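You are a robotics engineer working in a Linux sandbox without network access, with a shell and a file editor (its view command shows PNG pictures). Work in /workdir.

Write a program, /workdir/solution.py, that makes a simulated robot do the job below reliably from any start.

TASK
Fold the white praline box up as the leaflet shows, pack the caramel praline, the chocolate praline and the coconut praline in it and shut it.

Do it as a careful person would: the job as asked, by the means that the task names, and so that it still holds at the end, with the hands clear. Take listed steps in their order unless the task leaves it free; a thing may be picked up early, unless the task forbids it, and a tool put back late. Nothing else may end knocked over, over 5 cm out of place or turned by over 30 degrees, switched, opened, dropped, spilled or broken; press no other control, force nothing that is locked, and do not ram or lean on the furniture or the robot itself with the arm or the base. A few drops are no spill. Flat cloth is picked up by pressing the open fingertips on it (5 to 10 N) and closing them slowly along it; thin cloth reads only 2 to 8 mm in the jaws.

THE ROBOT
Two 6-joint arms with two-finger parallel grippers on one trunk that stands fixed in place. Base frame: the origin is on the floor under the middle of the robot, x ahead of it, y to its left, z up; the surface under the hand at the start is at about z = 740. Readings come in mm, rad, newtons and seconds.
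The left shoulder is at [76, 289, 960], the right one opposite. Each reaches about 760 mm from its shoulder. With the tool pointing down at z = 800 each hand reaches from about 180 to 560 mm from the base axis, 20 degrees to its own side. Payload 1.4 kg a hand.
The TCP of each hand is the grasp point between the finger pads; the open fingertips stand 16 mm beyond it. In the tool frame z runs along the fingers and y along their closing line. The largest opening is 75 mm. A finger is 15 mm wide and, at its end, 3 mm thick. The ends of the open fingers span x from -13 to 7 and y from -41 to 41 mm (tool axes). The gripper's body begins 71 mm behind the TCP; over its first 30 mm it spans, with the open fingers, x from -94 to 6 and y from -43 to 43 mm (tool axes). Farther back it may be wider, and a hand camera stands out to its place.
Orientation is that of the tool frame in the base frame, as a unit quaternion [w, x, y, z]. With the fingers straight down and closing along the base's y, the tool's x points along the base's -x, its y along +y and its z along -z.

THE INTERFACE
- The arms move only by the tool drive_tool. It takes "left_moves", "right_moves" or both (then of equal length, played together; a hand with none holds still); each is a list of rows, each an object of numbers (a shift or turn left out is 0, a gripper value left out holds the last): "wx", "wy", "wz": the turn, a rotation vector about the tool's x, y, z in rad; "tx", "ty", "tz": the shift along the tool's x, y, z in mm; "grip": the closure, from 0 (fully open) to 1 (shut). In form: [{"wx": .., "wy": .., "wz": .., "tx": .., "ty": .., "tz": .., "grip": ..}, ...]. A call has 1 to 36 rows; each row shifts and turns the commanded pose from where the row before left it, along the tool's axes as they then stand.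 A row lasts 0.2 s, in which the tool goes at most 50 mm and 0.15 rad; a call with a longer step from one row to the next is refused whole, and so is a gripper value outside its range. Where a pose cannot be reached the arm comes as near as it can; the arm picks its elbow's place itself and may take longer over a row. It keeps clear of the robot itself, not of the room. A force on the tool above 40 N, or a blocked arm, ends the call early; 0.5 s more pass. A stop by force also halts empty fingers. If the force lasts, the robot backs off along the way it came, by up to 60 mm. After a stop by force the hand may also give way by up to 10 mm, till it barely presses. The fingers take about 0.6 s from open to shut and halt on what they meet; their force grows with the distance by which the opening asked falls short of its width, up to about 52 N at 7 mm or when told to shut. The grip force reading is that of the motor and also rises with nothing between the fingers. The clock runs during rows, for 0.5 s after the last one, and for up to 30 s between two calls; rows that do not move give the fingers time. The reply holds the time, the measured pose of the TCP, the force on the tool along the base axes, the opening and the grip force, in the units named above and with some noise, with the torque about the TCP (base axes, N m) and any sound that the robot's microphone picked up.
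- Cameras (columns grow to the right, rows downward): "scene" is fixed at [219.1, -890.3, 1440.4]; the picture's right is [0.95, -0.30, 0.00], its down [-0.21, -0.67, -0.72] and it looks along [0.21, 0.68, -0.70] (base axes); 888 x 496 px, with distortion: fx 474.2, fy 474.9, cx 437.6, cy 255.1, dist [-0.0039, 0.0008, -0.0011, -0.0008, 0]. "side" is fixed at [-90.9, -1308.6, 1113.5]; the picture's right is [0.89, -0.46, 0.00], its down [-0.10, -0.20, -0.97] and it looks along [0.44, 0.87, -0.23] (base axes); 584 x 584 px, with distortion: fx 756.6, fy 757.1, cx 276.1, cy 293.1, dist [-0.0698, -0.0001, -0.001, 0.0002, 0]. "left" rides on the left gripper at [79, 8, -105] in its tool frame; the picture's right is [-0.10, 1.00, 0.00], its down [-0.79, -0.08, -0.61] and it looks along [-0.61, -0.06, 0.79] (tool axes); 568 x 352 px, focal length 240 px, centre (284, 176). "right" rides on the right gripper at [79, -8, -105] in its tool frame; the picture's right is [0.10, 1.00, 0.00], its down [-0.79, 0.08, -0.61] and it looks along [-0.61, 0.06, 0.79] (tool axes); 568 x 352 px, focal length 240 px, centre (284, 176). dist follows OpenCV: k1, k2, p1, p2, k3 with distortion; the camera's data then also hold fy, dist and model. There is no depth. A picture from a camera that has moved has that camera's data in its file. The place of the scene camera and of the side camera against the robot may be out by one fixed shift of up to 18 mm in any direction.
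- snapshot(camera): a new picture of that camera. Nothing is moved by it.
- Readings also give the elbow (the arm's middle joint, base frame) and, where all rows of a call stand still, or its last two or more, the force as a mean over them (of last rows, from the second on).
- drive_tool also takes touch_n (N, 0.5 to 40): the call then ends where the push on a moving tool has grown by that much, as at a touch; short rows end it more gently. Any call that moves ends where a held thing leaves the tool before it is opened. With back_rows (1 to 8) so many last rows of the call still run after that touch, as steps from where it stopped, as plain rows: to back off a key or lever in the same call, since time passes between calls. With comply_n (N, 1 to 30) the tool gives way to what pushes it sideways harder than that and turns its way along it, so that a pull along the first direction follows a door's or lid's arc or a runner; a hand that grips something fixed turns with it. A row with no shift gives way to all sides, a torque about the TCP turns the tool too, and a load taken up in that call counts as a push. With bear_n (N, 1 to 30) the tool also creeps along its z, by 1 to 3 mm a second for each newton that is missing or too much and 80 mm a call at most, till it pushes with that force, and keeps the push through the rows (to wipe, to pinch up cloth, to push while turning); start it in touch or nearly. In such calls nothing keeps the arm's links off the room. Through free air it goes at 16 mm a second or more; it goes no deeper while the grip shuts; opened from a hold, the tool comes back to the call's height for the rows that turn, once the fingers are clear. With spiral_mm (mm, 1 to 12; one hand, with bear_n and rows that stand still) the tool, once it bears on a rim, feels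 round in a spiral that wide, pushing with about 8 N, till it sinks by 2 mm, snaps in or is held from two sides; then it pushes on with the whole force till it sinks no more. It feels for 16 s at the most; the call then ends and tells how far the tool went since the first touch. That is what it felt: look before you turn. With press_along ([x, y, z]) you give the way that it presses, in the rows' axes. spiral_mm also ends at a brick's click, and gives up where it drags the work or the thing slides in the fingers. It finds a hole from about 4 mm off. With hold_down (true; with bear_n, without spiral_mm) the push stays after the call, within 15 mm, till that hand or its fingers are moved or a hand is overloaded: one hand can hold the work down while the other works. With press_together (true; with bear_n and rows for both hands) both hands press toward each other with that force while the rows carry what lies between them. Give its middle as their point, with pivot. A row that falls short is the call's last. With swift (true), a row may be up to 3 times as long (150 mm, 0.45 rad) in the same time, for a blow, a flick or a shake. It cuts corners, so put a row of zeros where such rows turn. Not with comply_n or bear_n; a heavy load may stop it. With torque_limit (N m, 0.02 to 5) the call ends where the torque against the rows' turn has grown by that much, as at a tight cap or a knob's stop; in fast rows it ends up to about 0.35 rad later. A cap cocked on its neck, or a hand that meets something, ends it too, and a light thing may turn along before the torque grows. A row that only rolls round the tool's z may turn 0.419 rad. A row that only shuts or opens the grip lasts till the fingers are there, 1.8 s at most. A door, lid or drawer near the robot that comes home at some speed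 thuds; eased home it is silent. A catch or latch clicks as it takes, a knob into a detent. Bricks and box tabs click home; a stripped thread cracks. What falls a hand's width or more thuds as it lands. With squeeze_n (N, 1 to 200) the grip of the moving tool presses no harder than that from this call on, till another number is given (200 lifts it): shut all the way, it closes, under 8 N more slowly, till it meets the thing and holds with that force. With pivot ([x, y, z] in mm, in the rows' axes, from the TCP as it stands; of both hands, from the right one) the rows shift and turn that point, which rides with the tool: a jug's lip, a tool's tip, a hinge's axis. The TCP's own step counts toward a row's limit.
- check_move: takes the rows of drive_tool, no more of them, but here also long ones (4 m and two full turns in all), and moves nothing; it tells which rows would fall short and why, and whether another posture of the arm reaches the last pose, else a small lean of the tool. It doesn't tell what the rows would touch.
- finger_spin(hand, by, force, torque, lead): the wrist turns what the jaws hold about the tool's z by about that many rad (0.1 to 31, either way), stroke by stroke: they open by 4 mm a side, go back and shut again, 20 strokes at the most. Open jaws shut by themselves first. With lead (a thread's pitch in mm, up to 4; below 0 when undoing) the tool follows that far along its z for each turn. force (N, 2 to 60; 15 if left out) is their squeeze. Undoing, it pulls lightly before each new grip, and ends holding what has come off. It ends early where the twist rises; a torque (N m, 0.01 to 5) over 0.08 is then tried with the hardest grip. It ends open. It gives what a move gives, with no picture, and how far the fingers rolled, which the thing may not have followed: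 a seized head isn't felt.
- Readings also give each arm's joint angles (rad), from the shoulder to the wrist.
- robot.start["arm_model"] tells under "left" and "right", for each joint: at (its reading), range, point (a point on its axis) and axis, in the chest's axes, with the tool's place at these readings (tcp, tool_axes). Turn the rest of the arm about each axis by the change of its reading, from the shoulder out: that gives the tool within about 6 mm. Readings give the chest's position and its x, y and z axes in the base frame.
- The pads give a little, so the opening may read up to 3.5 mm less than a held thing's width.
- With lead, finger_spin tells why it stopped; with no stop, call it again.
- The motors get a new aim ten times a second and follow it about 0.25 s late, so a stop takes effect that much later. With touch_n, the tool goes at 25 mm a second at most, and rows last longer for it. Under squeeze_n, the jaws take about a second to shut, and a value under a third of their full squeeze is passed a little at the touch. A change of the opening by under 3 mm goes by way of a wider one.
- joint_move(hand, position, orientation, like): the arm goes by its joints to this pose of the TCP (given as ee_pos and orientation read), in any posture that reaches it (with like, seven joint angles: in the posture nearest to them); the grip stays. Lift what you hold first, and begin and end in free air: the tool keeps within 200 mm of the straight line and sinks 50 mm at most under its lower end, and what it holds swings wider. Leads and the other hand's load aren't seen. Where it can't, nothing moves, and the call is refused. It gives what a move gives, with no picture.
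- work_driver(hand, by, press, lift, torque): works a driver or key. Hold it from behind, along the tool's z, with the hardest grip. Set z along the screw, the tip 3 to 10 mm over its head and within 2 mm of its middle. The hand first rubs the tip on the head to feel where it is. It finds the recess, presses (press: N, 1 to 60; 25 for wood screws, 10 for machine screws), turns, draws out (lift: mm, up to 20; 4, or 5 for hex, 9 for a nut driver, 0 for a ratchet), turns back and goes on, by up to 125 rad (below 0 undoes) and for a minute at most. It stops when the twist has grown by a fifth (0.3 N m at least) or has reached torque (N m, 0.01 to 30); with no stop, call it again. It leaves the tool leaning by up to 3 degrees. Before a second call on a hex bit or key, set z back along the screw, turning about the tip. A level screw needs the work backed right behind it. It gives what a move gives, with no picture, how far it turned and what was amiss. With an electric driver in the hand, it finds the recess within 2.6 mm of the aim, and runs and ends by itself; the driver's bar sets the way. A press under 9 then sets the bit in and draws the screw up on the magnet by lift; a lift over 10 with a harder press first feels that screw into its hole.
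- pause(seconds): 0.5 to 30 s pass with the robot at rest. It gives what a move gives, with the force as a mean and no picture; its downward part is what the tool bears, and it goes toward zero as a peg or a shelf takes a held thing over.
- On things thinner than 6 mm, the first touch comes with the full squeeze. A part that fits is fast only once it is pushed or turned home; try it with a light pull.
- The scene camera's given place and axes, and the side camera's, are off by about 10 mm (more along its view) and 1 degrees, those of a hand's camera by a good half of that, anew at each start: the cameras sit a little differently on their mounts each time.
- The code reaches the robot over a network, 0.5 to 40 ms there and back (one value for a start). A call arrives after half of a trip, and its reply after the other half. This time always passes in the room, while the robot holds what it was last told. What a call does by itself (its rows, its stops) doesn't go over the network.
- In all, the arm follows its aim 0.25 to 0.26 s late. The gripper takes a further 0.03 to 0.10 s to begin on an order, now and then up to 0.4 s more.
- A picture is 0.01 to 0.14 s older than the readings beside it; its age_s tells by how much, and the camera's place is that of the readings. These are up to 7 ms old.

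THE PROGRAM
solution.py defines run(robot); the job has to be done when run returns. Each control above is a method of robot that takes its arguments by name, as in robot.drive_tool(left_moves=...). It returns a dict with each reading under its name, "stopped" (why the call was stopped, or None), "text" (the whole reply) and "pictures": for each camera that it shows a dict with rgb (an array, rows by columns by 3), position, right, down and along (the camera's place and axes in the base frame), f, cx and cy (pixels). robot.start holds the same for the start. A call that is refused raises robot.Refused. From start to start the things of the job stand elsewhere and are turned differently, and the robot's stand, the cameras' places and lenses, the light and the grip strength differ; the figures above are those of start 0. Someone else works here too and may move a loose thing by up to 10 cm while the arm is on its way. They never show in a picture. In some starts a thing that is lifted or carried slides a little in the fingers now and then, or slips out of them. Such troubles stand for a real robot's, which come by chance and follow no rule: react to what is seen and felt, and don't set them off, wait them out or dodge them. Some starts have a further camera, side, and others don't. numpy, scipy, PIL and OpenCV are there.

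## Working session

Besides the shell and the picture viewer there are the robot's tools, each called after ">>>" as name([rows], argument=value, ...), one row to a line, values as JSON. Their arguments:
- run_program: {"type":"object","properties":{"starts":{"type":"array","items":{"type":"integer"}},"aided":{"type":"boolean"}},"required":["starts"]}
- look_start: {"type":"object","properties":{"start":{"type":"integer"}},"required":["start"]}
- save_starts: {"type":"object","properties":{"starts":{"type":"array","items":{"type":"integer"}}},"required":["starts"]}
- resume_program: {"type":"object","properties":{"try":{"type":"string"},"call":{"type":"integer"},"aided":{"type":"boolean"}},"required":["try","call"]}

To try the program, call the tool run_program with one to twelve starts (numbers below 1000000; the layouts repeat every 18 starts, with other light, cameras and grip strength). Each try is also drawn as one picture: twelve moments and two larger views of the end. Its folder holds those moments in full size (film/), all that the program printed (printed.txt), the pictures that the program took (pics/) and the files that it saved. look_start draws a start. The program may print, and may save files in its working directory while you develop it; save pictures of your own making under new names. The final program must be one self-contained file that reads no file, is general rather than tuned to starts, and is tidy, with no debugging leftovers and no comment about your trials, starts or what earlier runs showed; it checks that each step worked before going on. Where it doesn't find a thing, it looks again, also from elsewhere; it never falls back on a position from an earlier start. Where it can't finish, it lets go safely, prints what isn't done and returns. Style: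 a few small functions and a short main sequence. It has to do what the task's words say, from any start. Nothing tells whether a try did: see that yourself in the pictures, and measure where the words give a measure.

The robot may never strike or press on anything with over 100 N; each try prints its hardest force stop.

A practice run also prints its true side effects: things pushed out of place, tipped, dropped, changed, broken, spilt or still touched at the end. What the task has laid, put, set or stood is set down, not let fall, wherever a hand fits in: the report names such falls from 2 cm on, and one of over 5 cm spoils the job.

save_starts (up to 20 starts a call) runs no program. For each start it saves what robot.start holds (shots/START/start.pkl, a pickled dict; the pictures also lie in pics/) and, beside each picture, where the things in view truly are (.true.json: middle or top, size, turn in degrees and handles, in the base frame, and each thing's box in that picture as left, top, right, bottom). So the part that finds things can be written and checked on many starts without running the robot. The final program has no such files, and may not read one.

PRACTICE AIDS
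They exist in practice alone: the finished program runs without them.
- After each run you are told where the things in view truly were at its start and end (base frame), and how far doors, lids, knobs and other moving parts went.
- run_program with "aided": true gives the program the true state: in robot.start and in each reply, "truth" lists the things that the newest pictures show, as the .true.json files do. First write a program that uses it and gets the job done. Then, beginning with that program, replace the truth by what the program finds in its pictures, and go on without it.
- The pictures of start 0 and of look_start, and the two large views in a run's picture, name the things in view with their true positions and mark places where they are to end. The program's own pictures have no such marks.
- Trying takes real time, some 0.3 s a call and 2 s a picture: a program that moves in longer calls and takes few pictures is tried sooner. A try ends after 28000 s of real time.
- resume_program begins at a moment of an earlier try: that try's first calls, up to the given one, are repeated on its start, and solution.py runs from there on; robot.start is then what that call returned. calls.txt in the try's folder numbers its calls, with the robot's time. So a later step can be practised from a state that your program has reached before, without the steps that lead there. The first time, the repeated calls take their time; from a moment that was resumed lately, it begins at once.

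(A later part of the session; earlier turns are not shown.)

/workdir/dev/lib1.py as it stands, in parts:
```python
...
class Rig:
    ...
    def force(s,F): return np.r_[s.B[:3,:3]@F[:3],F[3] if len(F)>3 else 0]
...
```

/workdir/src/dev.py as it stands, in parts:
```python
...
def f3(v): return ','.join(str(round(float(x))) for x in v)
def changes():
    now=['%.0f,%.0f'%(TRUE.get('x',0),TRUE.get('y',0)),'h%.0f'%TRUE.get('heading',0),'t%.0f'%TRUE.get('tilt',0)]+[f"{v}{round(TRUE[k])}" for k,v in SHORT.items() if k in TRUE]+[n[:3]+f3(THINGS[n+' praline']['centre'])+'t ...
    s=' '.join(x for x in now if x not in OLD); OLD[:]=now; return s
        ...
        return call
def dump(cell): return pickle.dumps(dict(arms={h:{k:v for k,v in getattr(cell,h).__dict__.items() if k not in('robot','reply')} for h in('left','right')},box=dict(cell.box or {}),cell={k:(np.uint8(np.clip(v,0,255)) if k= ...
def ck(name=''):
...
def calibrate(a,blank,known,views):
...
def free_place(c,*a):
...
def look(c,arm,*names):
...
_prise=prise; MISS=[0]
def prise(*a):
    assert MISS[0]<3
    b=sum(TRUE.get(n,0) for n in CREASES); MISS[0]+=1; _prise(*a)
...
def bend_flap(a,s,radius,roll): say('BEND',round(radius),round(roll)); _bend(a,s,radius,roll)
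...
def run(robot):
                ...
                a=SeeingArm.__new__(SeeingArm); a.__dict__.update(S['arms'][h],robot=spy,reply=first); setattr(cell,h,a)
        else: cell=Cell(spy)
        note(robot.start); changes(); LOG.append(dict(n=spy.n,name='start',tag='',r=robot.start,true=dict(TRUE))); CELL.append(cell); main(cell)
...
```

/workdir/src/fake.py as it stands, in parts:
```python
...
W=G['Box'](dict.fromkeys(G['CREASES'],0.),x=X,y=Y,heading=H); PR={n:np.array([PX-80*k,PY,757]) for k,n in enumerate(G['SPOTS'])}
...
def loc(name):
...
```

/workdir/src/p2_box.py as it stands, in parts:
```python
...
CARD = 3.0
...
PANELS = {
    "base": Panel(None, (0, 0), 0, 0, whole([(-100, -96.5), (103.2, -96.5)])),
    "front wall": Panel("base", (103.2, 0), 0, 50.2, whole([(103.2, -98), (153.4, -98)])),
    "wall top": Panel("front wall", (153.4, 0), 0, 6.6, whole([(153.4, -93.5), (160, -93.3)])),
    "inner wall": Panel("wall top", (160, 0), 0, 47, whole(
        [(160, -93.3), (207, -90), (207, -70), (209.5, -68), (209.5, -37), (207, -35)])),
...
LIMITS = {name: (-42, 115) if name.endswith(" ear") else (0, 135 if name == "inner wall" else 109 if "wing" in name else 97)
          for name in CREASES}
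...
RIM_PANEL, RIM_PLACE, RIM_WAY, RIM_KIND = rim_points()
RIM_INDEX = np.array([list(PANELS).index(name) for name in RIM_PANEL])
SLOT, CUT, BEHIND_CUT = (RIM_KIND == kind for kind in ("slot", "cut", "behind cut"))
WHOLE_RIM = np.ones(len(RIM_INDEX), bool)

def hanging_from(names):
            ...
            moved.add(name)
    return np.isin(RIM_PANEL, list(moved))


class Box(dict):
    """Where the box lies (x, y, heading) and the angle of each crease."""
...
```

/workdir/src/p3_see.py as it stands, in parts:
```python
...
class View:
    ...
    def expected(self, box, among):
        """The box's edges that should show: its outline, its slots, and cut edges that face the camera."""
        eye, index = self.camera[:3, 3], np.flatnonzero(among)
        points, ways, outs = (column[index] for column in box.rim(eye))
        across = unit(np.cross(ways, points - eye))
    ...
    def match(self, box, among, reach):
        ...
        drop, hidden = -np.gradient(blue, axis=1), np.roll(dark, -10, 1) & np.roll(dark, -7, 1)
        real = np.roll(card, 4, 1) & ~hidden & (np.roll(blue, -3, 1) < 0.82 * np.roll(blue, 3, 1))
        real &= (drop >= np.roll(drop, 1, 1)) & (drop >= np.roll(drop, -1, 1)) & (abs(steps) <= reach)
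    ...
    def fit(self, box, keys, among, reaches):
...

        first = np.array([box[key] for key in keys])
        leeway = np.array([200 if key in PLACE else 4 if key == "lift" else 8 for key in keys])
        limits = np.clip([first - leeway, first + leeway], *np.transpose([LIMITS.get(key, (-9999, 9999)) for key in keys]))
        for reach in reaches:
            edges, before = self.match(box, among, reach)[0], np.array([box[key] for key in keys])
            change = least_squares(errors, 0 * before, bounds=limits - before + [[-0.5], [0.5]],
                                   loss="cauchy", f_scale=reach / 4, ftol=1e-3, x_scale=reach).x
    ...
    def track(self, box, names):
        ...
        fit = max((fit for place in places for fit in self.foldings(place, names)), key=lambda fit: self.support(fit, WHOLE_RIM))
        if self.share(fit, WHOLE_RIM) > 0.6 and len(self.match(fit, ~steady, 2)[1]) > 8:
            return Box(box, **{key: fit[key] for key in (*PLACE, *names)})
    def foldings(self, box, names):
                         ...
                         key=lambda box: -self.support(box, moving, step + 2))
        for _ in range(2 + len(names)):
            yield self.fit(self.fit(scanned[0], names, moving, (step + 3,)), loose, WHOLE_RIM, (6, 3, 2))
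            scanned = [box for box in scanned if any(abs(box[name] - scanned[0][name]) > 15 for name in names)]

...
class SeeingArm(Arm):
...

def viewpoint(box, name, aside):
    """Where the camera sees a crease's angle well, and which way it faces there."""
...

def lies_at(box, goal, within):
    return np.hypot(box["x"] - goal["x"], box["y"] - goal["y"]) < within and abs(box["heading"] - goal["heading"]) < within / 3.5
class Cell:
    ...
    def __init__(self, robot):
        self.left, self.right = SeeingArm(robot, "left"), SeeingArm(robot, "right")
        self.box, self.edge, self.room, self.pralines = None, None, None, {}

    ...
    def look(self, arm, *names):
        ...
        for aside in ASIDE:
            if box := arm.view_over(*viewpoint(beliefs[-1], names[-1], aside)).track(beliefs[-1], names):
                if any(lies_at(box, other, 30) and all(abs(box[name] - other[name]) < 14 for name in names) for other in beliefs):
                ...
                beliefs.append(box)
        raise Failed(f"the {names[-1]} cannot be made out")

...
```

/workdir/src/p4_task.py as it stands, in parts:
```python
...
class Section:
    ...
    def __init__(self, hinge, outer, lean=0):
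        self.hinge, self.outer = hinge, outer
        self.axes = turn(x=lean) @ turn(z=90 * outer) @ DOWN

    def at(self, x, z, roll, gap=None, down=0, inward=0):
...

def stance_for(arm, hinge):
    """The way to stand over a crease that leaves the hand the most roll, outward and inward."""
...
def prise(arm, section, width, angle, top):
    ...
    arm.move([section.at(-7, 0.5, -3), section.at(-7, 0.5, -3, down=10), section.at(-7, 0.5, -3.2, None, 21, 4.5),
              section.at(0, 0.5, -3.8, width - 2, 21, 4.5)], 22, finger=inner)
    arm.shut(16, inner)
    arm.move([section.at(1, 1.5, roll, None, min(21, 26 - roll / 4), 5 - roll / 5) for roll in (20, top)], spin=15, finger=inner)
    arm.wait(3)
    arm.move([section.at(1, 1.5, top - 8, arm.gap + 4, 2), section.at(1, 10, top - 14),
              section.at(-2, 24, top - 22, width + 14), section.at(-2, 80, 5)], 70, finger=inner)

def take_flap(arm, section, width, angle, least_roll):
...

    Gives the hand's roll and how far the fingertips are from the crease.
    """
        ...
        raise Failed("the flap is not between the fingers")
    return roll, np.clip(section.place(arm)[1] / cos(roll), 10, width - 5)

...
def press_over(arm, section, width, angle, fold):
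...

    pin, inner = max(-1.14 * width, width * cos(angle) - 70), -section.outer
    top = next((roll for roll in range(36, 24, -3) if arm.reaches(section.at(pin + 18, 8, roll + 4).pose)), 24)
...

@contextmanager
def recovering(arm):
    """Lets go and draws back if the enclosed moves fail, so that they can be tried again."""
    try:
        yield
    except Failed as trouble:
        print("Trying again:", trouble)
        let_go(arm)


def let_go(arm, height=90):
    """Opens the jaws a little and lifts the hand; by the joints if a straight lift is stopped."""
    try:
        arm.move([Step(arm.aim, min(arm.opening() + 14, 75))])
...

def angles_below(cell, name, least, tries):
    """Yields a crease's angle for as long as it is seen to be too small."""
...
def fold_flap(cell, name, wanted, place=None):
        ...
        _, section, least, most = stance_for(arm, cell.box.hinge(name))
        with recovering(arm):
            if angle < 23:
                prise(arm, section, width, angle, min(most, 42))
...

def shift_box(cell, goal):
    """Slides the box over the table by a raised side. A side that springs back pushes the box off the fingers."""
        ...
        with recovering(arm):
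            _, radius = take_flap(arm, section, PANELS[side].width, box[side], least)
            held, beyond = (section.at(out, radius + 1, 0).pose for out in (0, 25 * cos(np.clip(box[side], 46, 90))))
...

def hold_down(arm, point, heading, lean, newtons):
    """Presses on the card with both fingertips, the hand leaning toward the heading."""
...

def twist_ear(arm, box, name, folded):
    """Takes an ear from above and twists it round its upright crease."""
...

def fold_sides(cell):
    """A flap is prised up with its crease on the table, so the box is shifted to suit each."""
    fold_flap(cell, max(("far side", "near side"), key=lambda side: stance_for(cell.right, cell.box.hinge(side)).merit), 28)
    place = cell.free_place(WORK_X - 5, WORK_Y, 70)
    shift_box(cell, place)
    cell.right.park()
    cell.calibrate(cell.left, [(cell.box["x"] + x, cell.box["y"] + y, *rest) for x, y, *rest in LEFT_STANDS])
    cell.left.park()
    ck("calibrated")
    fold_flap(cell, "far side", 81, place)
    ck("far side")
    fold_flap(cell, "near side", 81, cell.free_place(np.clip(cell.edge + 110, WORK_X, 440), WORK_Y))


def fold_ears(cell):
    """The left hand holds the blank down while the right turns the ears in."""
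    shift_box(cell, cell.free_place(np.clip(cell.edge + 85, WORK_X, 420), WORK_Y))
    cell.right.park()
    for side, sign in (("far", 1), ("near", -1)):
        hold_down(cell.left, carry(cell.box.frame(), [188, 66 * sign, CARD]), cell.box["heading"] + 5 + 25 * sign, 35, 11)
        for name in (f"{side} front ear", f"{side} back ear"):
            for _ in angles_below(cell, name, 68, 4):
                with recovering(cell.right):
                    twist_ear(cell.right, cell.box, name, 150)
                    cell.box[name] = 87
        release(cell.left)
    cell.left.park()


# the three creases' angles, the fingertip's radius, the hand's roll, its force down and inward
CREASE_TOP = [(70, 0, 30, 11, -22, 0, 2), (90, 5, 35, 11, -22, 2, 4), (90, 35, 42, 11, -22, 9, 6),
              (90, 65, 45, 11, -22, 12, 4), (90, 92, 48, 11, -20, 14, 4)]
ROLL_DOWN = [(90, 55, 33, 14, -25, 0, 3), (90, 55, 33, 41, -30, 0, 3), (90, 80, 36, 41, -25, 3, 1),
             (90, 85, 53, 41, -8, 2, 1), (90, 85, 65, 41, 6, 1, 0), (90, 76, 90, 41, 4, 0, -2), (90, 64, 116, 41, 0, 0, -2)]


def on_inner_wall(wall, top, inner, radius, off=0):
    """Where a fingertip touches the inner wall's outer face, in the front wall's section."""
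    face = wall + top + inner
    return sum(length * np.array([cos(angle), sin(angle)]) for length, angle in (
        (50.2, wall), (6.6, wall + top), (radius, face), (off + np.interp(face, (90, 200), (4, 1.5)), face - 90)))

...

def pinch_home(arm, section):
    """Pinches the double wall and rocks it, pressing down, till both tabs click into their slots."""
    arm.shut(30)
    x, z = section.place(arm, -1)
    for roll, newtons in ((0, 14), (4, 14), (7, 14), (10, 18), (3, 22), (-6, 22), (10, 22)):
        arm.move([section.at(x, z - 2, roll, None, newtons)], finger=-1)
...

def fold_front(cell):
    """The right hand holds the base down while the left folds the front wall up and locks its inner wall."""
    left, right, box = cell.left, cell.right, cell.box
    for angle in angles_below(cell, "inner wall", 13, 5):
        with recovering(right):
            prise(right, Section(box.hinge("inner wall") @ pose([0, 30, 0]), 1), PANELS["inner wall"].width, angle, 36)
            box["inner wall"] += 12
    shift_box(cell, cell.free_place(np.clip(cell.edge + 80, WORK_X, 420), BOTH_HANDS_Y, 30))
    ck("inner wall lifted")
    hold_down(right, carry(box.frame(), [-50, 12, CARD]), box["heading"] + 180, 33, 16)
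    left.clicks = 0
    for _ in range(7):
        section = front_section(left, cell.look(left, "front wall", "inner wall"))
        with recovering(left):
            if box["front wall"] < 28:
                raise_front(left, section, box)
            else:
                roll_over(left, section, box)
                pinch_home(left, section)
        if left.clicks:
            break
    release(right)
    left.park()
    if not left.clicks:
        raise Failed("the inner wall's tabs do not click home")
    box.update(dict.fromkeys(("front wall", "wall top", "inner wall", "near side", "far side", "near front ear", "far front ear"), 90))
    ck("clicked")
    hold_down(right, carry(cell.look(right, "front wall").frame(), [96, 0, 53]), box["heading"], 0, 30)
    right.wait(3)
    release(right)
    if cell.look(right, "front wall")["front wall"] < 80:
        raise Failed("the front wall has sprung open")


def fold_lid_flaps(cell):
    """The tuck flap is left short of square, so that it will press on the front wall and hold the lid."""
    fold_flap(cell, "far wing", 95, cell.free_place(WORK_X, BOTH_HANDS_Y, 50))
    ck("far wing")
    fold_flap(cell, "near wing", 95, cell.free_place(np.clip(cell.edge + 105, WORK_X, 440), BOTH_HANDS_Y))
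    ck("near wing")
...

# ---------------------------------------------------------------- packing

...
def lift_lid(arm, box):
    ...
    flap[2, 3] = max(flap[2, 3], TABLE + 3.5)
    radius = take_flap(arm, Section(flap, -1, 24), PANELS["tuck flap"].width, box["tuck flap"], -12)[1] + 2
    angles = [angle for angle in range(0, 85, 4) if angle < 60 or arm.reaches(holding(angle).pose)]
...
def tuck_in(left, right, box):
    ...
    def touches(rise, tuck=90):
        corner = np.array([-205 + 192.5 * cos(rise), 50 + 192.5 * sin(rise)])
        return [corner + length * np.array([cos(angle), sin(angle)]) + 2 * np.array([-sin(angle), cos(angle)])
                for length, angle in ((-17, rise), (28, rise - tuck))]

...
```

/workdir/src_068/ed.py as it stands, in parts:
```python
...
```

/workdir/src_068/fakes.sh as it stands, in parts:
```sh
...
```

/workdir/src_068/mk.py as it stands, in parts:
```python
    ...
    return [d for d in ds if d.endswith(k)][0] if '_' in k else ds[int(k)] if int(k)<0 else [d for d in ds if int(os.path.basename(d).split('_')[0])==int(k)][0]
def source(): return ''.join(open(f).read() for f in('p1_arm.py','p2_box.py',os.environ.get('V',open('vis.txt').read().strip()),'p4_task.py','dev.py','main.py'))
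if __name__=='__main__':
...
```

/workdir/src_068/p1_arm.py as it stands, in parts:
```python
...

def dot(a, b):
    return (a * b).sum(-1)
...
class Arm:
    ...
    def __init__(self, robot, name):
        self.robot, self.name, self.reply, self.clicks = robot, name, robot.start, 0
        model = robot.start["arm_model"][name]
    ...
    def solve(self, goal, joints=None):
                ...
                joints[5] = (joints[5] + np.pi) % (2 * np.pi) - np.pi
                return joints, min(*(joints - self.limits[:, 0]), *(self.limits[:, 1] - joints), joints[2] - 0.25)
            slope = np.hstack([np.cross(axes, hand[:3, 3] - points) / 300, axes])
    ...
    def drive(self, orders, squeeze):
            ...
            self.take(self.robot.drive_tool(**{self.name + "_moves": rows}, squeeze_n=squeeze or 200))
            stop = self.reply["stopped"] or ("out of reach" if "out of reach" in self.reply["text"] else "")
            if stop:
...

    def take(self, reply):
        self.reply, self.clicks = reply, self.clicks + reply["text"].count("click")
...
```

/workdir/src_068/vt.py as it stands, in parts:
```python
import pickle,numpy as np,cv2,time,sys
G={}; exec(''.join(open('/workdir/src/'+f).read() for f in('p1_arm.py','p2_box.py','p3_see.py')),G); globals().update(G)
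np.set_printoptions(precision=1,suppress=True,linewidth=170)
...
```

View /workdir/view/a.png

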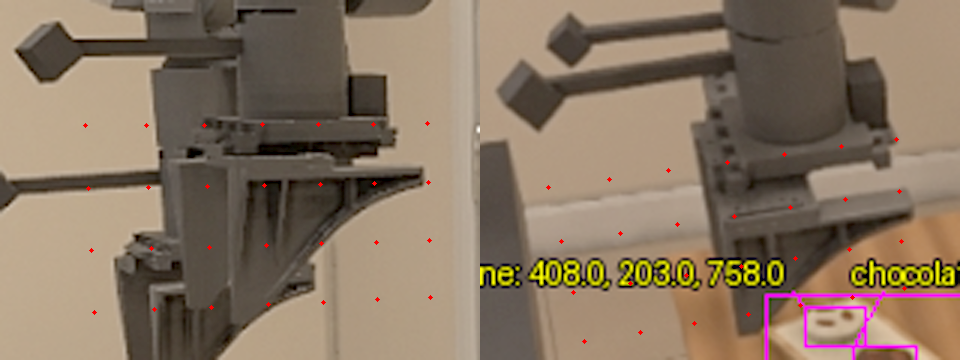

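```bash
cd /workdir/src; cp -r /workdir/src /workdir/src_072; cat > e1.py <<'E'
from ed import *
A,B,S,T='p1_arm.py','p2_box.py','p3_see.py','p4_task.py'
sub(A,"""                return joints, min(*(joints - self.limits[:, 0]), *(self.limits[:, 1] - joints), joints[2] - 0.25)""",
"""                low, high = self.limits.T + self.offsets
                return joints, min(*(joints - low), *(high - joints), joints[2] - 0.25)""")
sub(A,"self.robot, self.name, self.reply, self.clicks = robot, name, robot.start, 0","self.robot, self.name, self.reply, self.clicks, self.other = robot, name, robot.start, 0, None")
sub(A,"""            stop = self.reply["stopped"] or""","""            if self.reply["stopped"]:
                self.other.press_again(self.reply)
            stop = self.reply["stopped"] or""")
sub(A,"""    def take(self, reply):""","""    def press_again(self, reply):
        \"\"\"A stop of the other arm takes the push off this one too.\"\"\"
        self.reply = reply
        self.command = self.chain(self.joints())[0]
        if self.force[2] < -5 and "left the tool" in reply["stopped"]:
            self.move([Step(self.aim, None, self.force)])

    def take(self, reply):""")
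sub(S,"""        first = np.array([box[key] for key in keys])
        leeway = np.array([200 if key in PLACE else 4 if key == "lift" else 8 for key in keys])
        limits = np.clip([first - leeway, first + leeway], *np.transpose([LIMITS.get(key, (-9999, 9999)) for key in keys]))
        for reach in reaches:
            edges, before = self.match(box, among, reach)[0], np.array([box[key] for key in keys])
""","""        first = np.array([box[key] for key in keys])
        leeway = np.array([200 if key in PLACE else 4 if key == "lift" else 8 for key in keys])
        limits = np.clip([first - leeway, first + leeway], *np.transpose([LIMITS.get(key, (-9999, 9999)) for key in keys]))
        for reach in reaches:
            edges, before = self.match(box, among, reach)[0], np.clip([box[key] for key in keys], *limits)
""")
sub(S,"np.flatnonzero(among)\n","np.flatnonzero(among & ~(FRONT_EARS & (box[\"wall top\"] > 80)))\n")
sub(S,"real = np.roll(card, 4, 1) & ~hidden &","real = np.roll(card, 4, 1) & (~hidden | (reach < 6)) &")
sub(B,"""    return np.isin(RIM_PANEL, list(moved))

""","""    return np.isin(RIM_PANEL, list(moved))

""")
sub(B,"WHOLE_RIM = np.ones(len(RIM_INDEX), bool)","WHOLE_RIM, FRONT_EARS = np.ones(len(RIM_INDEX), bool), np.char.endswith(RIM_PANEL, \"front ear\")")
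sub(S,"if self.share(fit, WHOLE_RIM) > 0.6 and len(self.match(fit, ~steady, 2)[1]) > 8:","if self.share(fit, WHOLE_RIM) > 0.6 and len(self.match(fit, ~steady, 2)[1]) >= 8 * len(names):")
sub(S,"""        for _ in range(2 + len(names)):
            yield self.fit(self.fit(scanned[0], names, moving, (step + 3,)), loose, WHOLE_RIM, (6, 3, 2))
""","""        for _ in range(2 + len(names) if names else 1):
            yield self.fit(self.fit(scanned[0], names, moving, (step + 3,)) if names else scanned[0], loose, WHOLE_RIM, (6, 3, 2))
""")
cut(S,"def viewpoint(","def lies_at",'''def viewpoint(box, names, aside):
    """Where the camera sees the box and the named creases well, and which way it faces there."""
    name = names[-1] if names else "front wall"
    low = box[name] < 55
    out = sin(PANELS[name].heading) * (150 if low else -80 if "wing" in name else -20)
    *place, facing = next(point for kind, point in {
        "side": (30, out, 330, 0), "wing": (-165, out, 330, -180), "front ear": (40, 0, 330, 0), "back ear": (-40, 0, 330, -180),
        "inner wall": (185, 115, 330, -90) if low else (40, 0, 330, 0), "front wall": (40, 115, 330, -90),
        "tuck flap": (-400, 115, 330, -90), "lid": (-110, 170, 400, -90)}.items() if kind in name)
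    return carry(box.frame(), np.add(place, aside)), box["heading"] + facing


''')
sub(S,"viewpoint(beliefs[-1], names[-1], aside)","viewpoint(beliefs[-1], names, aside)")
sub(S,'''raise Failed(f"the {names[-1]} cannot be made out")''','''raise Failed(f"the {' and '.join(names) or 'box'} cannot be made out")''')
sub(S,"""        self.box, self.edge, self.room, self.pralines = None""","""        self.left.other, self.right.other = self.right, self.left
        self.box, self.edge, self.room, self.pralines = None""")
cut(T,"def stance_for(","def prise(",'''def stance_for(arm, box, name):
    """The way to stand over a crease that leaves the hand the most roll. From the inner wall it rolls in between the ears."""
    stances = []
    for lean, along, outer in [(0, 28, 1)] if name == "inner wall" else product((0, -10, 10), (0, -25, 25, -50, 50), (-1, 1)):
        section, awkward = Section(box.hinge(name) @ pose([0, along, 0]), outer, lean), abs(along) / 20 + abs(lean) / 2
        if all(stance.merit < -awkward for stance in stances):
            least, most = section.roll_limit(arm, range(8, -17, -4)), section.roll_limit(arm, range(18, 49, 3))
            stances.append(Stance(min(most - 45, most / 2 - 24) - 3 * max(least + 12, 0) - awkward, section, least, most))
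    return max(stances, key=lambda stance: stance.merit)


''')
sub(T,"""section.at(0, 0.5, -3.8, width - 2, 21, 4.5)], 22, finger=inner)
    arm.shut(16, inner)
""","""section.at(0, 0.5, -3.8, width - 2, 21, 4.5)], 22, finger=inner)
    on_outer_finger = -section.hinge[:3, 1] @ arm.reply[arm.name + "_moment"]
    arm.move([section.at(0, 0.5, np.clip(1.8 * on_outer_finger - 3.4, -3.7, -2.3), None, 21, 4.5)], finger=inner)
    if arm.shut(16, inner) < width - 6:
        raise Failed("the flap's edge is not held")
""")
sub(T,"max(-1.14 * width, width * cos(angle) - 70)","max(-58, width * cos(angle) - 70)")
cut(T,"def angles_below(","def shift_box(",'''def angles_below(cell, name, least, tries, place):
    """Yields a crease's angle for as long as it is seen to be too small. Keeps the box at its place meanwhile."""
    shift_box(cell, place)
    while (angle := cell.look(cell.right, name)[name]) < least:
        if (tries := tries - 1) < 0:
            raise Failed(f"the {name} stays at {angle:.0f} degrees")
        if lies_at(cell.box, place, 30):
            yield max(angle, 0)
        else:
            shift_box(cell, place)


def fold_flap(cell, name, least, wanted, place):
    """Folds a flap that lies on the table far over, so that it springs back to the wanted angle."""
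    arm, width, over = cell.right, PANELS[name].width, (wanted + 3) / 0.6
    for angle in angles_below(cell, name, least, 14, place):
        _, section, least_roll, most_roll = stance_for(arm, cell.box, name)
        with recovering(arm):
            if angle < 29 + 0.4 * least_roll:
                prise(arm, section, width, angle, min(most_roll, 42))
                cell.box[name] += 13
            elif angle < 64 or name == "inner wall":
                bend_flap(arm, section, take_flap(arm, section, width, angle, least_roll), min(over - 90, most_roll))
                cell.box[name], over = min(wanted, 78), over + 4 * (wanted < 64)
            else:
                press_over(arm, section, width, angle, np.clip(over, 150, 172))
                cell.box[name], over = wanted, over + 4


''')
sub(T,"""    Gives the hand's roll and how far the fingertips are from the crease.""","""    Gives how far the fingertips are from the crease.""")
sub(T,"    return roll, np.clip(section.place","    return np.clip(section.place")
sub(T,"box[\"tuck flap\"], -12)[1] + 2","box[\"tuck flap\"], -12) + 2")
cut(T,"def shift_box(","        with recovering(arm):\n            _, radius",'''def shift_box(cell, goal, within=14):
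    """Slides the box over the table by a raised side. A side that springs back pushes the box off the fingers."""
    arm, box = cell.right, cell.box
    for tried in range(6):
        side = "near side" if box["near side"] > 20 and (box["far side"] < 20 or box["x"] > 465) else "far side"
        if lies_at(box, goal, within) and not tried or lies_at(cell.look(arm, *[side][:int(box[side] < 70)]), goal, 11 + 2 * tried):
            return
        _, section, least, _ = stance_for(arm, box, side)
''')
sub(T,"            _, radius = take_flap(arm, section, PANELS[side]","            radius = take_flap(arm, section, PANELS[side]")
cut(T,"def hold_down(","def twist_ear(",'''@contextmanager
def held_down(arm, box, point, heading, lean, gap, newtons):
    """Presses on a point of the box with both fingertips, the hand leaning toward the heading."""
    spots = [box.frame() @ pose(point, turn(z=heading) @ turn(y=lean) @ turn(z=flip) @ DOWN) for flip in (0, 180)]
    spot = max(spots, key=lambda spot: arm.solve(spot)[1])
    arm.approach(pose(15 * UP) @ spot, gap, 90)
    arm.move([Step(spot), Step(spot, force=newtons * (spot[:3, 2] - 2 * UP) / 3)], 50)
    yield
    arm.move([Step(arm.aim)])
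    arm.withdraw(90)


''')
cut(T,"def fold_sides(","def pinch_home(",'''def fold_sides(cell):
    """A flap is prised up with its crease on the table, so the box is shifted to suit each."""
    easier = max(("far side", "near side"), key=lambda side: stance_for(cell.right, cell.box, side).merit)
    fold_flap(cell, easier, 23, 28, cell.box)
    place = cell.free_place(WORK_X - 5, WORK_Y, 70)
    shift_box(cell, place)
    cell.right.park()
    cell.calibrate(cell.left, [(cell.box["x"] + x, cell.box["y"] + y, *rest) for x, y, *rest in LEFT_STANDS])
    cell.left.park()
    ck("calibrated")
    fold_flap(cell, "far side", 76, 81, place)
    ck("far side")
    fold_flap(cell, "near side", 76, 81, cell.free_place(np.clip(cell.edge + 110, WORK_X, 440), WORK_Y))


def fold_ears(cell):
    """The left hand holds the blank down while the right turns the ears in."""
    left, right, box = cell.left, cell.right, cell.box
    place = cell.free_place(np.clip(cell.edge + 85, WORK_X, 420), WORK_Y)
    for name in ("far front ear", "far back ear", "near front ear", "near back ear"):
        other_side = -np.sign(PANELS[name].hinge[1])
        for _ in angles_below(cell, name, 76, 5, place):
            right.park()
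            with recovering(left), held_down(left, box, [182, 64 * other_side, CARD], 5 + 25 * other_side, 35, 10, 11):
                with recovering(right):
                    twist_ear(right, box, name, 150)
                    box[name] = 87
            left.park()


# the front wall's angle, and the outer fingertip's radius on it, its distance from it and its force down and inward
RAISE = [(15, 45, 7, -1, 1), (30, 44, 4, -1.5, 1.5), (45, 43, 2, -1.5, 2), (62, 43, 1.5, -1, 2.5), (79, 42, 1.5, 0, 3)]
# the three creases' angles, the inner fingertip's radius, the hand's roll against the wall, its force down and inward
ROLL_DOWN = [(79, 22, 40, 41, -44, 0, 3), (79, 38, 50, 39, -20, 1, 2.5), (80, 55, 60, 39, -3, 3, 0.5),
             (84, 70, 72, 40, 5, 2, 0), (88, 76, 90, 41, 4, 0, -1), (90, 64, 116, 41, 0, 0, -1)]


def on_inner_wall(wall, top, inner, radius, off=0):
    """A point by the inner wall's outer face, in the front wall's section."""
    face = wall + top + inner
    return reach_out((50.2, wall), (6.6, wall + top), (radius, face), (off, face - 90))


def front_section(arm, box):
    for lean in range(0, 33, 4):
        section = Section(box.hinge("front wall") @ pose([0, 45, 0]), 1, -lean)
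        if all(arm.reaches(section.at(*place).pose) for place in ((-15, 45, -8), (-15, 20, 8), (-8, 12, 12), (48, 45, 16))):
            break
    return section


def lift_front(arm, section, box):
    """Lifts the front wall a little by the inner wall, so that a finger gets under it."""
    crease = section.shifted(*on_inner_wall(box["front wall"], 20, 0, 0))
    radius = take_flap(arm, crease, PANELS["inner wall"].width, box["front wall"] + box["inner wall"], -16)
    arm.move([section.at(*on_inner_wall(wall, 25, 65 + roll - wall, radius), roll, None, -2)
              for wall, roll in ((12, 0), (30, 16))], 40)
    arm.wait(2)
    arm.move([section.at(*on_inner_wall(16, 25, 53, radius), 4), section.at(*on_inner_wall(16, 25, 53, radius), 4, 30),
              section.at(52, 95, 0)], 70)
    box["front wall"] = 15


def roll_over(arm, section, angle):
    """One finger raises the front wall, short of square so as not to swing the ears in. The other rolls the inner wall down."""
    def behind(wall, radius, off):
        return np.maximum(reach_out((radius, wall), (off, wall - 90)), 0.5)

    angle = np.clip(angle, 12, 79)
    start = behind(angle, 46, np.interp(angle, (15, 45), (16, 11)))
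    arm.approach(section.at(*start + 45, -45).pose @ pose([0, -37, 0]), 75, 125)
    arm.move([section.at(*start + [6, 0], -45)], 60, finger=1)
    arm.move([section.at(*behind(*place), -45, None, down, inward) for *place, down, inward in RAISE if place[0] >= angle], 30, finger=1)
    arm.move([section.at(*behind(*RAISE[-1][:3]), -55, None, 0, 3)], finger=1)
    ck("raised")
    for wall, top, inner, radius, roll, down, inward in ROLL_DOWN:
        x, z = on_inner_wall(90, top, inner, radius, 2)
        gap = (1.5 - x) / cos(roll) if roll < 0 else (1.5 - x) * cos(roll) + (50 - z) * sin(roll)
        arm.move([section.at(*on_inner_wall(wall, top, inner, radius, 2), roll + wall - 90, gap, down, inward)], 25, finger=-1)


''')
sub(T,"""    arm.shut(30)
    x, z = section.place(arm, -1)
""","""    width, (x, z) = arm.shut(30), section.place(arm, -1)
    if width < 6 or z > 30:
        raise Failed("the double wall is not between the fingers")
""")
cut(T,"def fold_front(","# ---------------------------------------------------------------- packing",'''def fold_front(cell):
    """With its top creased, the left hand folds the front wall up and locks it while the right holds the base down."""
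    left, right, box = cell.left, cell.right, cell.box
    fold_flap(cell, "inner wall", 66, 82, Box(box))
    place, left.clicks, tries = cell.free_place(np.clip(cell.edge + 80, WORK_X, 420), BOTH_HANDS_Y, 30), 0, 8
    ck("inner wall creased")
    while not left.clicks:
        if (tries := tries - 1) < 0:
            raise Failed("the inner wall's tabs do not click home")
        shift_box(cell, place, 25)
        with recovering(right), held_down(right, box, [-40, 12, CARD], 180, 33, 36, 16), recovering(left):
            section = front_section(left, cell.look(left, "front wall"))
            if box["front wall"] < 8:
                lift_front(left, section, box)
            else:
                roll_over(left, section, box["front wall"])
                box.update({"front wall": 55, "wall top": 52, "inner wall": 60})
                pinch_home(left, section)
        left.park()
    square = dict.fromkeys(("front wall", "wall top", "inner wall", "near side", "far side", "near front ear", "far front ear"), 90)
    box.update(square)
    ck("clicked")
    with held_down(right, cell.look(right), [99, 0, 53], 0, 0, 36, 30):
        right.wait(3)
    if cell.look(right, "front wall")["front wall"] < 80:
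        raise Failed("the front wall has sprung open")
    box.update(square)


def fold_lid_flaps(cell):
    """The tuck flap is left short of square, so that it will press on the front wall and hold the lid."""
    fold_flap(cell, "far wing", 89, 95, cell.free_place(WORK_X, BOTH_HANDS_Y, 50))
    ck("far wing")
    fold_flap(cell, "near wing", 89, 95, cell.free_place(np.clip(cell.edge + 105, WORK_X, 440), BOTH_HANDS_Y))
    ck("near wing")
    fold_flap(cell, "tuck flap", 50, 55, cell.free_place(np.clip(cell.edge + 80, WORK_X, 420), BOTH_HANDS_Y, 30))


''')
sub(T,"""    return sum(length * np.array([cos(angle), sin(angle)])
               for length, angle in ((50, wall), (radius, wall + lid), (off, wall + lid - 90)))""","""    return reach_out((50, wall), (radius, wall + lid), (off, wall + lid - 90))""")
sub(T,"""        corner = np.array([-205 + 192.5 * cos(rise), 50 + 192.5 * sin(rise)])
        return [corner + length * np.array([cos(angle), sin(angle)]) + 2 * np.array([-sin(angle), cos(angle)])
                for length, angle in ((-17, rise), (28, rise - tuck))]""","""        return [[-205, 50] + reach_out((192.5, rise), (length, angle), (2, angle + 90)) for length, angle in ((-17, rise), (28, rise - tuck))]""")
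sub(A,"def dot(a, b):","""def reach_out(*legs):
    \"\"\"Where a chain of legs in a plane ends, each given by its length and direction.\"\"\"
    return sum(length * np.array([cos(angle), sin(angle)]) for length, angle in legs)


def dot(a, b):""")
sub(T,"""        self.hinge, self.outer = hinge, outer
        self.axes = turn(x=lean) @ turn(z=90 * outer) @ DOWN
""","""        self.hinge, self.outer, self.lean = hinge, outer, lean
        self.axes = turn(x=lean) @ turn(z=90 * outer) @ DOWN

    def shifted(self, x, z):
        return Section(self.hinge @ pose([x, 0, z]), self.outer, self.lean)
""")
D='dev.py'
sub(D,"if k not in('robot','reply')}","if k not in('robot','reply','other')}")
sub(D,"        else: cell=Cell(spy)","            cell.left.other,cell.right.other=cell.right,cell.left\n        else: cell=Cell(spy)")
sub(D," if n+' praline' in THINGS]"," if n+' praline' in THINGS]+[n[-7:]+f3(np.array(t['centre'][:2])/3) for n,t in THINGS.items() if 'leafl' in n or 'board' in n]")
sub(D,"assert MISS[0]<3","assert MISS[0]<5")
E
python3 e1.py; git diff --stat 2>/dev/null; cat syn.py; sed -n 1,200p fake.py
```

```text
# synthetic pictures of the box
from vt import *
_e=at('068_start4',176); _v=view(_e); FM=cv2.morphologyEx(np.uint8(stuff(_v.image)[2]),cv2.MORPH_OPEN,np.ones((2,2)))>0; FM[:140]=0; FM[290:]=1
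_w=view(at('068_start0',258)); FM|=(cv2.morphologyEx(np.uint8(stuff(_w.image)[2]),cv2.MORPH_OPEN,np.ones((3,3)))>0)&(np.arange(352)[:,None]>250)
class R: start=log('068_start4')[0]['r']
ARM={h:SeeingArm(R,h) for h in('left','right')}
def render(box,cam,rng,edge=0):
    u,v=np.meshgrid(np.arange(568)-283.5,np.arange(352)-175.5); rays=np.stack([u/240,v/240,np.ones_like(u)],-1).reshape(-1,3)@cam[:3,:3].T; eye=cam[:3,3]
    t=(TABLE-eye[2])/np.minimum(rays[:,2],-1e-3); P=eye+t[:,None]*rays; col=np.array([150,100,55.])*(1+.15*np.sin(P[:,0]/4+np.sin(P[:,1]/60)))[:,None]
    col[P[:,0]<edge]=[125,110,92]
    for name,F in box.frames().items():
        o=carry(inv(F),eye); d=np.float32(rays@F[:3,:3]); N=np.float32(np.vstack([np.c_[BOUNDS[name][:,:2],0*BOUNDS[name][:,0],BOUNDS[name][:,2]],[0,0,1,-3],[0,0,-1,0]]))
        den=d@N[:,:3].T+1e-9; tt=-np.float32(N[:,:3]@o+N[:,3])/den; tin=np.where(den<0,tt,-1e9); k=tin.argmax(1); tin=tin.max(1); tout=np.where(den>0,tt,1e9).min(1); hit=(tin<tout)&(tin<t)&(tin>0)
        n=N[:,:3]@F[:3,:3].T; C=(165+45*n[:,2:]+12*n[:,:1])*np.ones(3); cr=[inv(c) for o2,c in CREASES.items() if name in(o2,PANELS[o2].parent)]
        for j in range(len(N)-2):
            if not any(abs(abs(c[0,:3]@N[j,:3])-1)<1e-3 and abs(carry(c,-N[j,:3]*N[j,3])[0])<1 for c in cr): C[j]=[110,85,55]
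        t[hit]=tin[hit]; col[hit]=C[k[hit]]
        if name=='base': q=o+tin[:,None]*d; col[hit&(abs(q[:,0]-96.45)<2.25)&(abs(abs(q[:,1])-53)<18.5)]=[100,75,50]
    im=col.reshape(352,568,3); im[FM]=[45,45,48]; im=cv2.GaussianBlur(im,None,rng.uniform(.6,1.2))+rng.normal(0,2,im.shape)
    return dict(rgb=np.uint8(np.clip(im,0,255)),f=240,cx=284,cy=176)
def B(**k):
    S={'NS':'near side','FS':'far side','NF':'near front ear','FF':'far front ear','NB':'near back ear','FB':'far back ear','FW':'front wall','WT':'wall top','IW':'inner wall','BW':'back wall','LID':'lid','NW':'near wing','FG':'far wing','TF':'tuck flap'}
    return {S[a]:b for a,b in k.items()}
s2=dict(NS=78,FS=80); s3=dict(s2,NF=87,FF=87,NB=86,FB=85); s4=dict(s3,NS=90,FS=90,NF=90,FF=90,FW=90,WT=90,IW=90); s5=dict(s4,NW=93,FG=93); s6=dict(s5,TF=55)
CASES=[({},dict(NS=0),[0,8,20,33]),(dict(NS=43),dict(FS=0),[0,20,45,80]),(dict(FS=80),dict(NS=78),[30,50,66,78]),(s2,dict(FF=87),[-10,0,45,87]),(dict(s2,FF=87,FB=85),dict(NF=87),[0,30,60,87]),(dict(s2,FF=87),dict(FB=87),[0,30,60,87]),
 (dict(s3),dict(NB=87),[-15,0,60,87]),(s3,dict(IW=20),[0,8,16,30]),(s3,dict(FW=48,IW=22),[(0,0),(0,20),(49,22),(25,30)]),(s4,dict(FW=90),[90]),(s4,dict(FG=30),[0,20,33,78]),(dict(s4,FG=93),dict(NW=78),[30,78,86,97]),(s5,dict(TF=30),[0,20,40,56]),(s6,dict(BW=26,LID=5),[(0,0),(26,5),(45,40),(88,84),(90,90)])]
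if __name__=='__main__':
    rng=np.random.default_rng(int(sys.argv[1])); ims=[]
    for st,exp,trues in [CASES[int(k)] for k in sys.argv[2:]] or CASES:
        prior=Box(flat(400,-130 if 'FW' in {**st,**exp} else -200),**B(**{**st,**exp})); names=list(B(**exp)); out=[]
        for tr in trues:
            true=Box(prior,**dict(zip(names,np.atleast_1d(tr)))); true.update({k:true[k]+rng.normal()*s for k,s in zip(PLACE,(6,6,2))}); true.update({k:true[k]+rng.normal()*1.5 for k in B(**st) if k not in names})
            a=ARM['left' if names[0]=='front wall' and len(names)>1 else 'right']; V=[]
            def vf(*s):
                cam=a.stand(*s)@a.mount; V.append(View(render(true,cam,rng,rng.choice([150,290])),None,cam@pose(rng.normal(0,1,3),turn(*rng.normal(0,.2,3))))); return V[-1]
            a.view_from=vf; c=Cell.__new__(Cell); c.box=Box(prior); t=time.time()
            try: b=c.look(a,*names); out.append(f"{tr}:{np.array([b[n] for n in names]).round().astype(int)}{np.array([b[k]-true[k] for k in PLACE]).round().astype(int)}v{len(V)} {time.time()-t:.0f}s")
            except Failed: out.append(f"{tr}:FAIL")
        ims.append(draw(V[-1],c.box,str(exp),.7)[:205]); print(exp,*out,sep='  ')
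    mont(ims,4)
# dry run: perfect arm, scripted truth
import traceback,sys,pickle,os,numpy as np
G={}; exec(compile(open('/workdir/solution.py').read(),'solution.py','exec'),G); globals().update({k:G[k] for k in('pose','rotation','Arm','FINGERTIP','Rotation')})
st=pickle.load(open('/workdir/shots/13/start.pkl','rb'))
from scipy.spatial.distance import cdist
def grid(x,y,z): return [[a,b,c] for a in np.linspace(*x) for b in np.linspace(*y) for c in np.linspace(*z)]
HAND=np.array(grid((-94,6,6),(-55,55,6),(-90,-120,2))+[[-44+36*np.cos(t),36*np.sin(t),z] for t in np.arange(0,6.28,.52) for z in range(-140,-281,-28)]+grid((60,100,3),(-22,22,3),(-105,-150,3))+grid((-45,6,3),(-40,40,3),(-45,-45,1))+grid((0,0,1),(-25,25,3),(0,0,1)))
CL={}
class Fake:
    Refused=RuntimeError
    def __init__(s):
        s.start=st; s.r=dict(st,text='',stopped=None); s.r.pop('pictures'); s.A={h:Arm(s,h) for h in('left','right')}; s.t=0
        if G['STATE']:
            S=pickle.loads(G['base64'].b64decode(G['STATE']))
            for h,a in s.A.items(): s.set(h,S['arms'][h]['command'])
            s.start=dict(s.r)
    def set(s,h,C):
        a=s.A[h]; a.command=C; q,m=a.solve(C,np.array(s.r[h+'_joint angles'])[G['JOINTS']])
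        if m<0: q,m=a.solve(C)
        D=cdist(*[G['carry'](b.command,HAND) for b in s.A.values()]); k=len(G['CK']); i,j=np.unravel_index(D.argmin(),D.shape)
        if G["CELL"] and D.min()<CL.get(k,[90])[0]: CL[k]=(round(D.min()),[f.name for f in traceback.extract_stack() if 'solution' in f.filename][3:5],HAND[i].round().tolist(),HAND[j].round().tolist(),[b.command[:3,3].round().tolist() for b in s.A.values()])
        if m<0: G['say']('CMD out of reach',h,C[:3,3].round(),np.degrees(q).round())
        else: s.r[h+'_joint angles']=list(np.insert(q,2,0))
    def drive_tool(s,**k):
        import traceback; fn=[f.name for f in traceback.extract_stack()]
        for h,a in s.A.items():
            for r in k.get(h+'_moves',[]):
                t=[r.get(a,0) for a in('tx','ty','tz')]; w=[r.get(a,0) for a in('wx','wy','wz')]; assert np.linalg.norm(t)<=50 and np.linalg.norm(w)<=.15
                s.set(h,a.command@np.linalg.inv(FINGERTIP)@pose(t,rotation(w))@FINGERTIP); s.r['clock']+=.2
                if 'grip' in r: s.r[h+'_opening']=max(75*(1-r['grip']),48 if 'prise' in fn or 'transfer' in fn else 3)
        s.r['clock']+=.5; script(); return dict(s.r,text='click click' if 'pinch_home' in fn and loc('pinch_home').get('roll')==-6 else '')
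    def joint_move(s,hand,position,orientation,like):
        s.r[hand+'_joint angles']=like; s.set(hand,pose(position,Rotation.from_quat(np.roll(orientation,-1)).as_matrix())@FINGERTIP); s.r['clock']+=2.5; return dict(s.r)
    def pause(s,seconds): s.r['clock']+=seconds; return dict(s.r)
    def snapshot(s,camera): return dict(pictures=st['pictures'])
# args: edge, x, y, heading, board's near y, leaflet x, left base shift, praline x y
EDGE,X,Y,H,BY,LX,SH,PX,PY=[float(a) for a in sys.argv[1:]]+[250,430,-100,70,150,700,0,420,250][len(sys.argv)-1:]
W=G['Box'](dict.fromkeys(G['CREASES'],0.),x=X,y=Y,heading=H); PR={n:np.array([PX-80*k,PY,757]) for k,n in enumerate(G['SPOTS'])}
if G['STATE']: W.update(pickle.loads(G['base64'].b64decode(G['STATE']))['box'])
def loc(name):
    f=sys._getframe()
    while f:
        if f.f_code.co_name==name: return f.f_locals
        f=f.f_back
def script():
    for n in('shift_box',):
        if loc(n) and not loc('look') and 'held' in loc(n): W[loc(n)['side']]=max(W[loc(n)['side']],52); W.update({k:loc(n)['goal'][k] for k in G['PLACE']})
    n=(loc('fold_flap') or {}).get('name','inner wall')
    if loc('prise'): W[n]=loc('prise')['angle']+16
    if loc('bend_flap'): W[n]=0.6*(90+loc('bend_flap')['roll'])-2
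    if loc('press_over'): W[n]=93
    if loc('twist_ear'): W[loc('twist_ear')['name']]=87
    if loc('raise_front'): W.update({'front wall':49,'inner wall':22})
    if loc('pinch_home'): W.update({'front wall':90,'wall top':90,'inner wall':90})
    if loc('transfer') and 'speed' in loc('transfer'): PR[loc('transfer')['name']]=loc('transfer')['target']
    if loc('lift_lid'): W.update({'back wall':26,'lid':5})
    if loc('tuck_in'): W.update({'back wall':90,'lid':90})
def cal(a,*k):
    if a.name=='left': a.base=pose([SH,0,0])
    return G['Box'](W)
def survey(c):
    c.left.park(); c.calibrate(c.right,G['RIGHT_STANDS']); P=G['PLAN']; c.edge=EDGE; c.room=np.float32(np.maximum(np.minimum(BY-P[...,1],LX-P[...,0]),0))
G['STEPS']['find the blank']=survey; G['View'].share=lambda *a:1; G['View'].track=lambda v,b,n:G['Box'](W); G['SeeingArm'].calibrate=cal; G['View'].pralines=lambda v:dict(PR)
import tempfile; os.chdir(tempfile.mkdtemp(prefix='fake')); G['pickle']=type('P',(),dict(dump=lambda *a:0,dumps=lambda *a:0,loads=pickle.loads)); G['run'](Fake()); os.system('grep -E "BEND|CMD|EXC|PRINT|ck.*end" out.txt | uniq | cut -c1-200 | head -12 | tr "\\n" ";"')
print('clearance',[v for v in CL.values() if v[0]<60])
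```

```bash
cd /workdir/src; export OMP_NUM_THREADS=1; cat > e1.py <<'E'
from ed import *
sub('fake.py',"    if loc('raise_front'): W.update({'front wall':49,'inner wall':22})","    if loc('lift_front'): W.update({'front wall':15})")
sub('fake.py',"else 3)","else 10 if 'pinch_home' in fn else 3)")
cut('syn.py',"CASES=","if __name__",'''s7=dict(s3,IW=78); s8=dict(s3,WT=52,IW=60)
CASES=[({},dict(NS=0),[0,8,20,33]),(dict(NS=43),dict(FS=0),[0,20,45,80]),(dict(FS=80),dict(NS=78),[30,50,66,78]),(s2,dict(FF=87),[-10,0,45,87]),(dict(s2,FF=87,FB=85),dict(NF=87),[0,30,60,87]),(dict(s2,FF=87),dict(FB=87),[0,30,60,87]),
 (dict(s3),dict(NB=87),[-15,0,60,87]),(s3,dict(IW=20),[0,8,16,30]),(s3,dict(IW=78),[35,dict(WT=10,IW=45),dict(WT=25,IW=53),dict(WT=40,IW=42)]),(s4,dict(FW=90),[90,dict(FW=55,WT=52,IW=60)]),(s4,dict(FG=30),[0,20,33,78]),(dict(s4,FG=93),dict(NW=78),[30,78,86,97]),(s5,dict(TF=30),[0,20,40,56]),(s6,dict(BW=26,LID=5),[(0,0),(26,5),(45,40),(88,84),(90,90)]),
 (s7,dict(FW=0),[dict(FW=f,WT=25,IW=51) for f in(0,6,14,20)]),(s8,dict(FW=55),[dict(FW=45,WT=28,IW=53),dict(FW=55,WT=40,IW=55),dict(FW=64,WT=76,IW=3),dict(FW=84,WT=60,IW=66)]),(s4,{},[{},{}]),(s6,{},[{},{}]),(s2,{},[{},{}])]
''')
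sub('syn.py',"true=Box(prior,**dict(zip(names,np.atleast_1d(tr))))","true=Box(prior,**(B(**tr) if type(tr)==dict else dict(zip(names,np.atleast_1d(tr))))); tr=list(tr.values()) if type(tr)==dict else tr")
sub('syn.py',"'left' if names[0]=='front wall' and len(names)>1 else","'left' if st in(s7,s8) or st==s6 and not names else")
E
python3 e1.py; ./mk.py; ./fakes.sh; (python3 syn.py 1 8 9 14 15 16 17 18 > /tmp/s1 2>&1 &) ; python3 ev.py 072_start4 072_start0; cat /tmp/s1
```

```text
BEND 11 48;BEND 12 48;BEND 10 48;BEND 18 45;BEND 11 7;== ck 628 end t=1006 cpu 11;clearance [(12, ['held_down', 'withdraw'], [-94.0, -55.0, -90.0], [-94.0, 55.0, -90.0], [[463.0, -28.0, 830.0], [343.0, -89.0, 838.0]]), (46, ['held_down', 'withdraw'], [-74.0, -55.0, -120.0], [-94.0, -33.0, -90.0], [[360.0, -30.0, 846.0], [397.0, -169.0, 842.0]]), (48, ['tuck_in', 'move'], [0.0, -25.0, 0.0], [0.0, 25.0, 0.0], [[403.0, -47.0, 836.0], [402.0, -137.0, 833.0]])]
BEND 11 48;BEND 10 39;BEND 10 48;BEND 17 39;BEND 10 7;== ck 697 end t=1100 cpu 23;clearance [(12, ['held_down', 'withdraw'], [-94.0, -55.0, -90.0], [-94.0, 55.0, -90.0], [[483.0, -28.0, 830.0], [364.0, -89.0, 838.0]]), (46, ['held_down', 'withdraw'], [-74.0, -55.0, -120.0], [-94.0, -33.0, -90.0], [[370.0, -30.0, 846.0], [407.0, -169.0, 842.0]]), (48, ['tuck_in', 'move'], [0.0, -25.0, 0.0], [0.0, 25.0, 0.0], [[413.0, -47.0, 836.0], [412.0, -137.0, 833.0]])]
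BEND 11 48;BEND 12 48;BEND 10 48;BEND 17 45;BEND 10 7;== ck 643 end t=1019 cpu 14;clearance [(15, ['twist_ear', 'move'], [-94.0, 55.0, -120.0], [100.0, 22.0, -105.0], [[326.0, -48.0, 713.0], [464.0, -122.0, 772.0]]), (56, ['roll_over', 'move'], [0.0, -25.0, 0.0], [100.0, 0.0, -105.0], [[375.0, -134.0, 828.0], [372.0, -252.0, 704.0]]), (45, ['roll_over', 'move'], [-14.0, -55.0, -90.0], [100.0, -22.0, -105.0], [[370.0, -108.0, 763.0], [372.0, -252.0, 704.0]]
BEND 10 48;BEND 19 48;BEND 10 48;BEND 17 48;BEND 12 7;== ck 658 end t=1038 cpu 9;clearance [(6, ['held_down', 'withdraw'], [-94.0, -33.0, -90.0], [-94.0, 55.0, -90.0], [[428.0, -29.0, 828.0], [338.0, -89.0, 837.0]]), (45, ['held_down', 'withdraw'], [-14.0, -55.0, -120.0], [-94.0, 55.0, -90.0], [[301.0, -30.0, 844.0], [367.0, -169.0, 841.0]]), (53, ['tuck_in', 'move'], [-45.0, -40.0, -45.0], [0.0, 25.0, 0.0], [[363.0, -47.0, 836.0], [399.0, -140.0, 861.0]])
072_start4 place [ 1.3 -4.9 -1.1] sd [2.6 2.  0.3] max [10.8  7.1  0.8] ang rms 7.2 222:NFNone(-0) 329:FW53(60) 329:IW5(18) 332:FW55(60) 332:IW0(18) 335:FW55(60) 335:IW0(18) 361:IW2(18) 364:IW0(18) 390:IW1(20) 393:IW0(20) 424:IW16(35) 427:IW15(35) 458:IW12(35) 461:IW15(35) 550:FS56(64) 553:FS51(64) 568:FS75(80)
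072_start0 place [1.2 2.2 0.1] sd [1.7 2.  0.3] max [4.4 7.8 0.7] ang rms 19.4 130:FS0(4) 338:IW135(27) 341:FW41(47) 341:IW130(27) 366:FW51(56) 366:IW0(34) 369:IW1(34) 395:FW58(64) 395:IW5(34) 398:FW60(64) 398:IW3(34) 424:FW58(64) 424:IW6(34) 427:FW60(64) 427:IW3(34) 453:FW57(64) 453:IW7(35) 456:FW59(64) 456:IW4(35) 482:FW57(64) 482:IW8(35) 485:IW3(35) 535:FS73(79) 686:NW109(78)
{'IW': 78}  35:[33][-2  2  0]v2 2s  [10, 45]:[54][ 0 -2  0]v2 2s  [25, 53]:[77][ 1 -1  0]v1 1s  [40, 42]:[82][-2  1  0]v1 1s
{'FW': 90}  90:[86][1 2 0]v1 1s  [55, 52, 60]:[52][ 1 -1  0]v2 3s
{'FW': 0}  [0, 25, 51]:[4][4 1 0]v1 1s  [6, 25, 51]:[8][ 2 -4  0]v1 1s  [14, 25, 51]:[16][ 0 -2  0]v2 3s  [20, 25, 51]:[23][1 3 0]v2 3s
{'FW': 55}  [45, 28, 53]:[35][0 1 0]v2 3s  [55, 40, 55]:[54][-4 -4  0]v1 1s  [64, 76, 3]:[60][ 2 -4  0]v1 1s  [84, 60, 66]:[80][0 0 0]v2 3s
Traceback (most recent call last):
  File "/workdir/src/syn.py", line 39, in <module>
    try: b=c.look(a,*names); out.append(f"{tr}:{np.array([b[n] for n in names]).round().astype(int)}{np.array([b[k]-true[k] for k in PLACE]).round().astype(int)}v{len(V)} {time.time()-t:.0f}s")
           ~~~~~~^^^^^^^^^^
  File "<string>", line 753, in look
  File "<string>", line 536, in track
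  File "<string>", line 536, in <genexpr>
  File "<string>", line 545, in foldings
  File "<string>", line 546, in <lambda>
  File "<string>", line 480, in support
  File "<string>", line 419, in sample
cv2.error: OpenCV(4.12.0) /io/opencv/modules/imgproc/src/imgwarp.cpp:1703: error: (-215:Assertion failed) !_map1.empty() in function 'remap'
```

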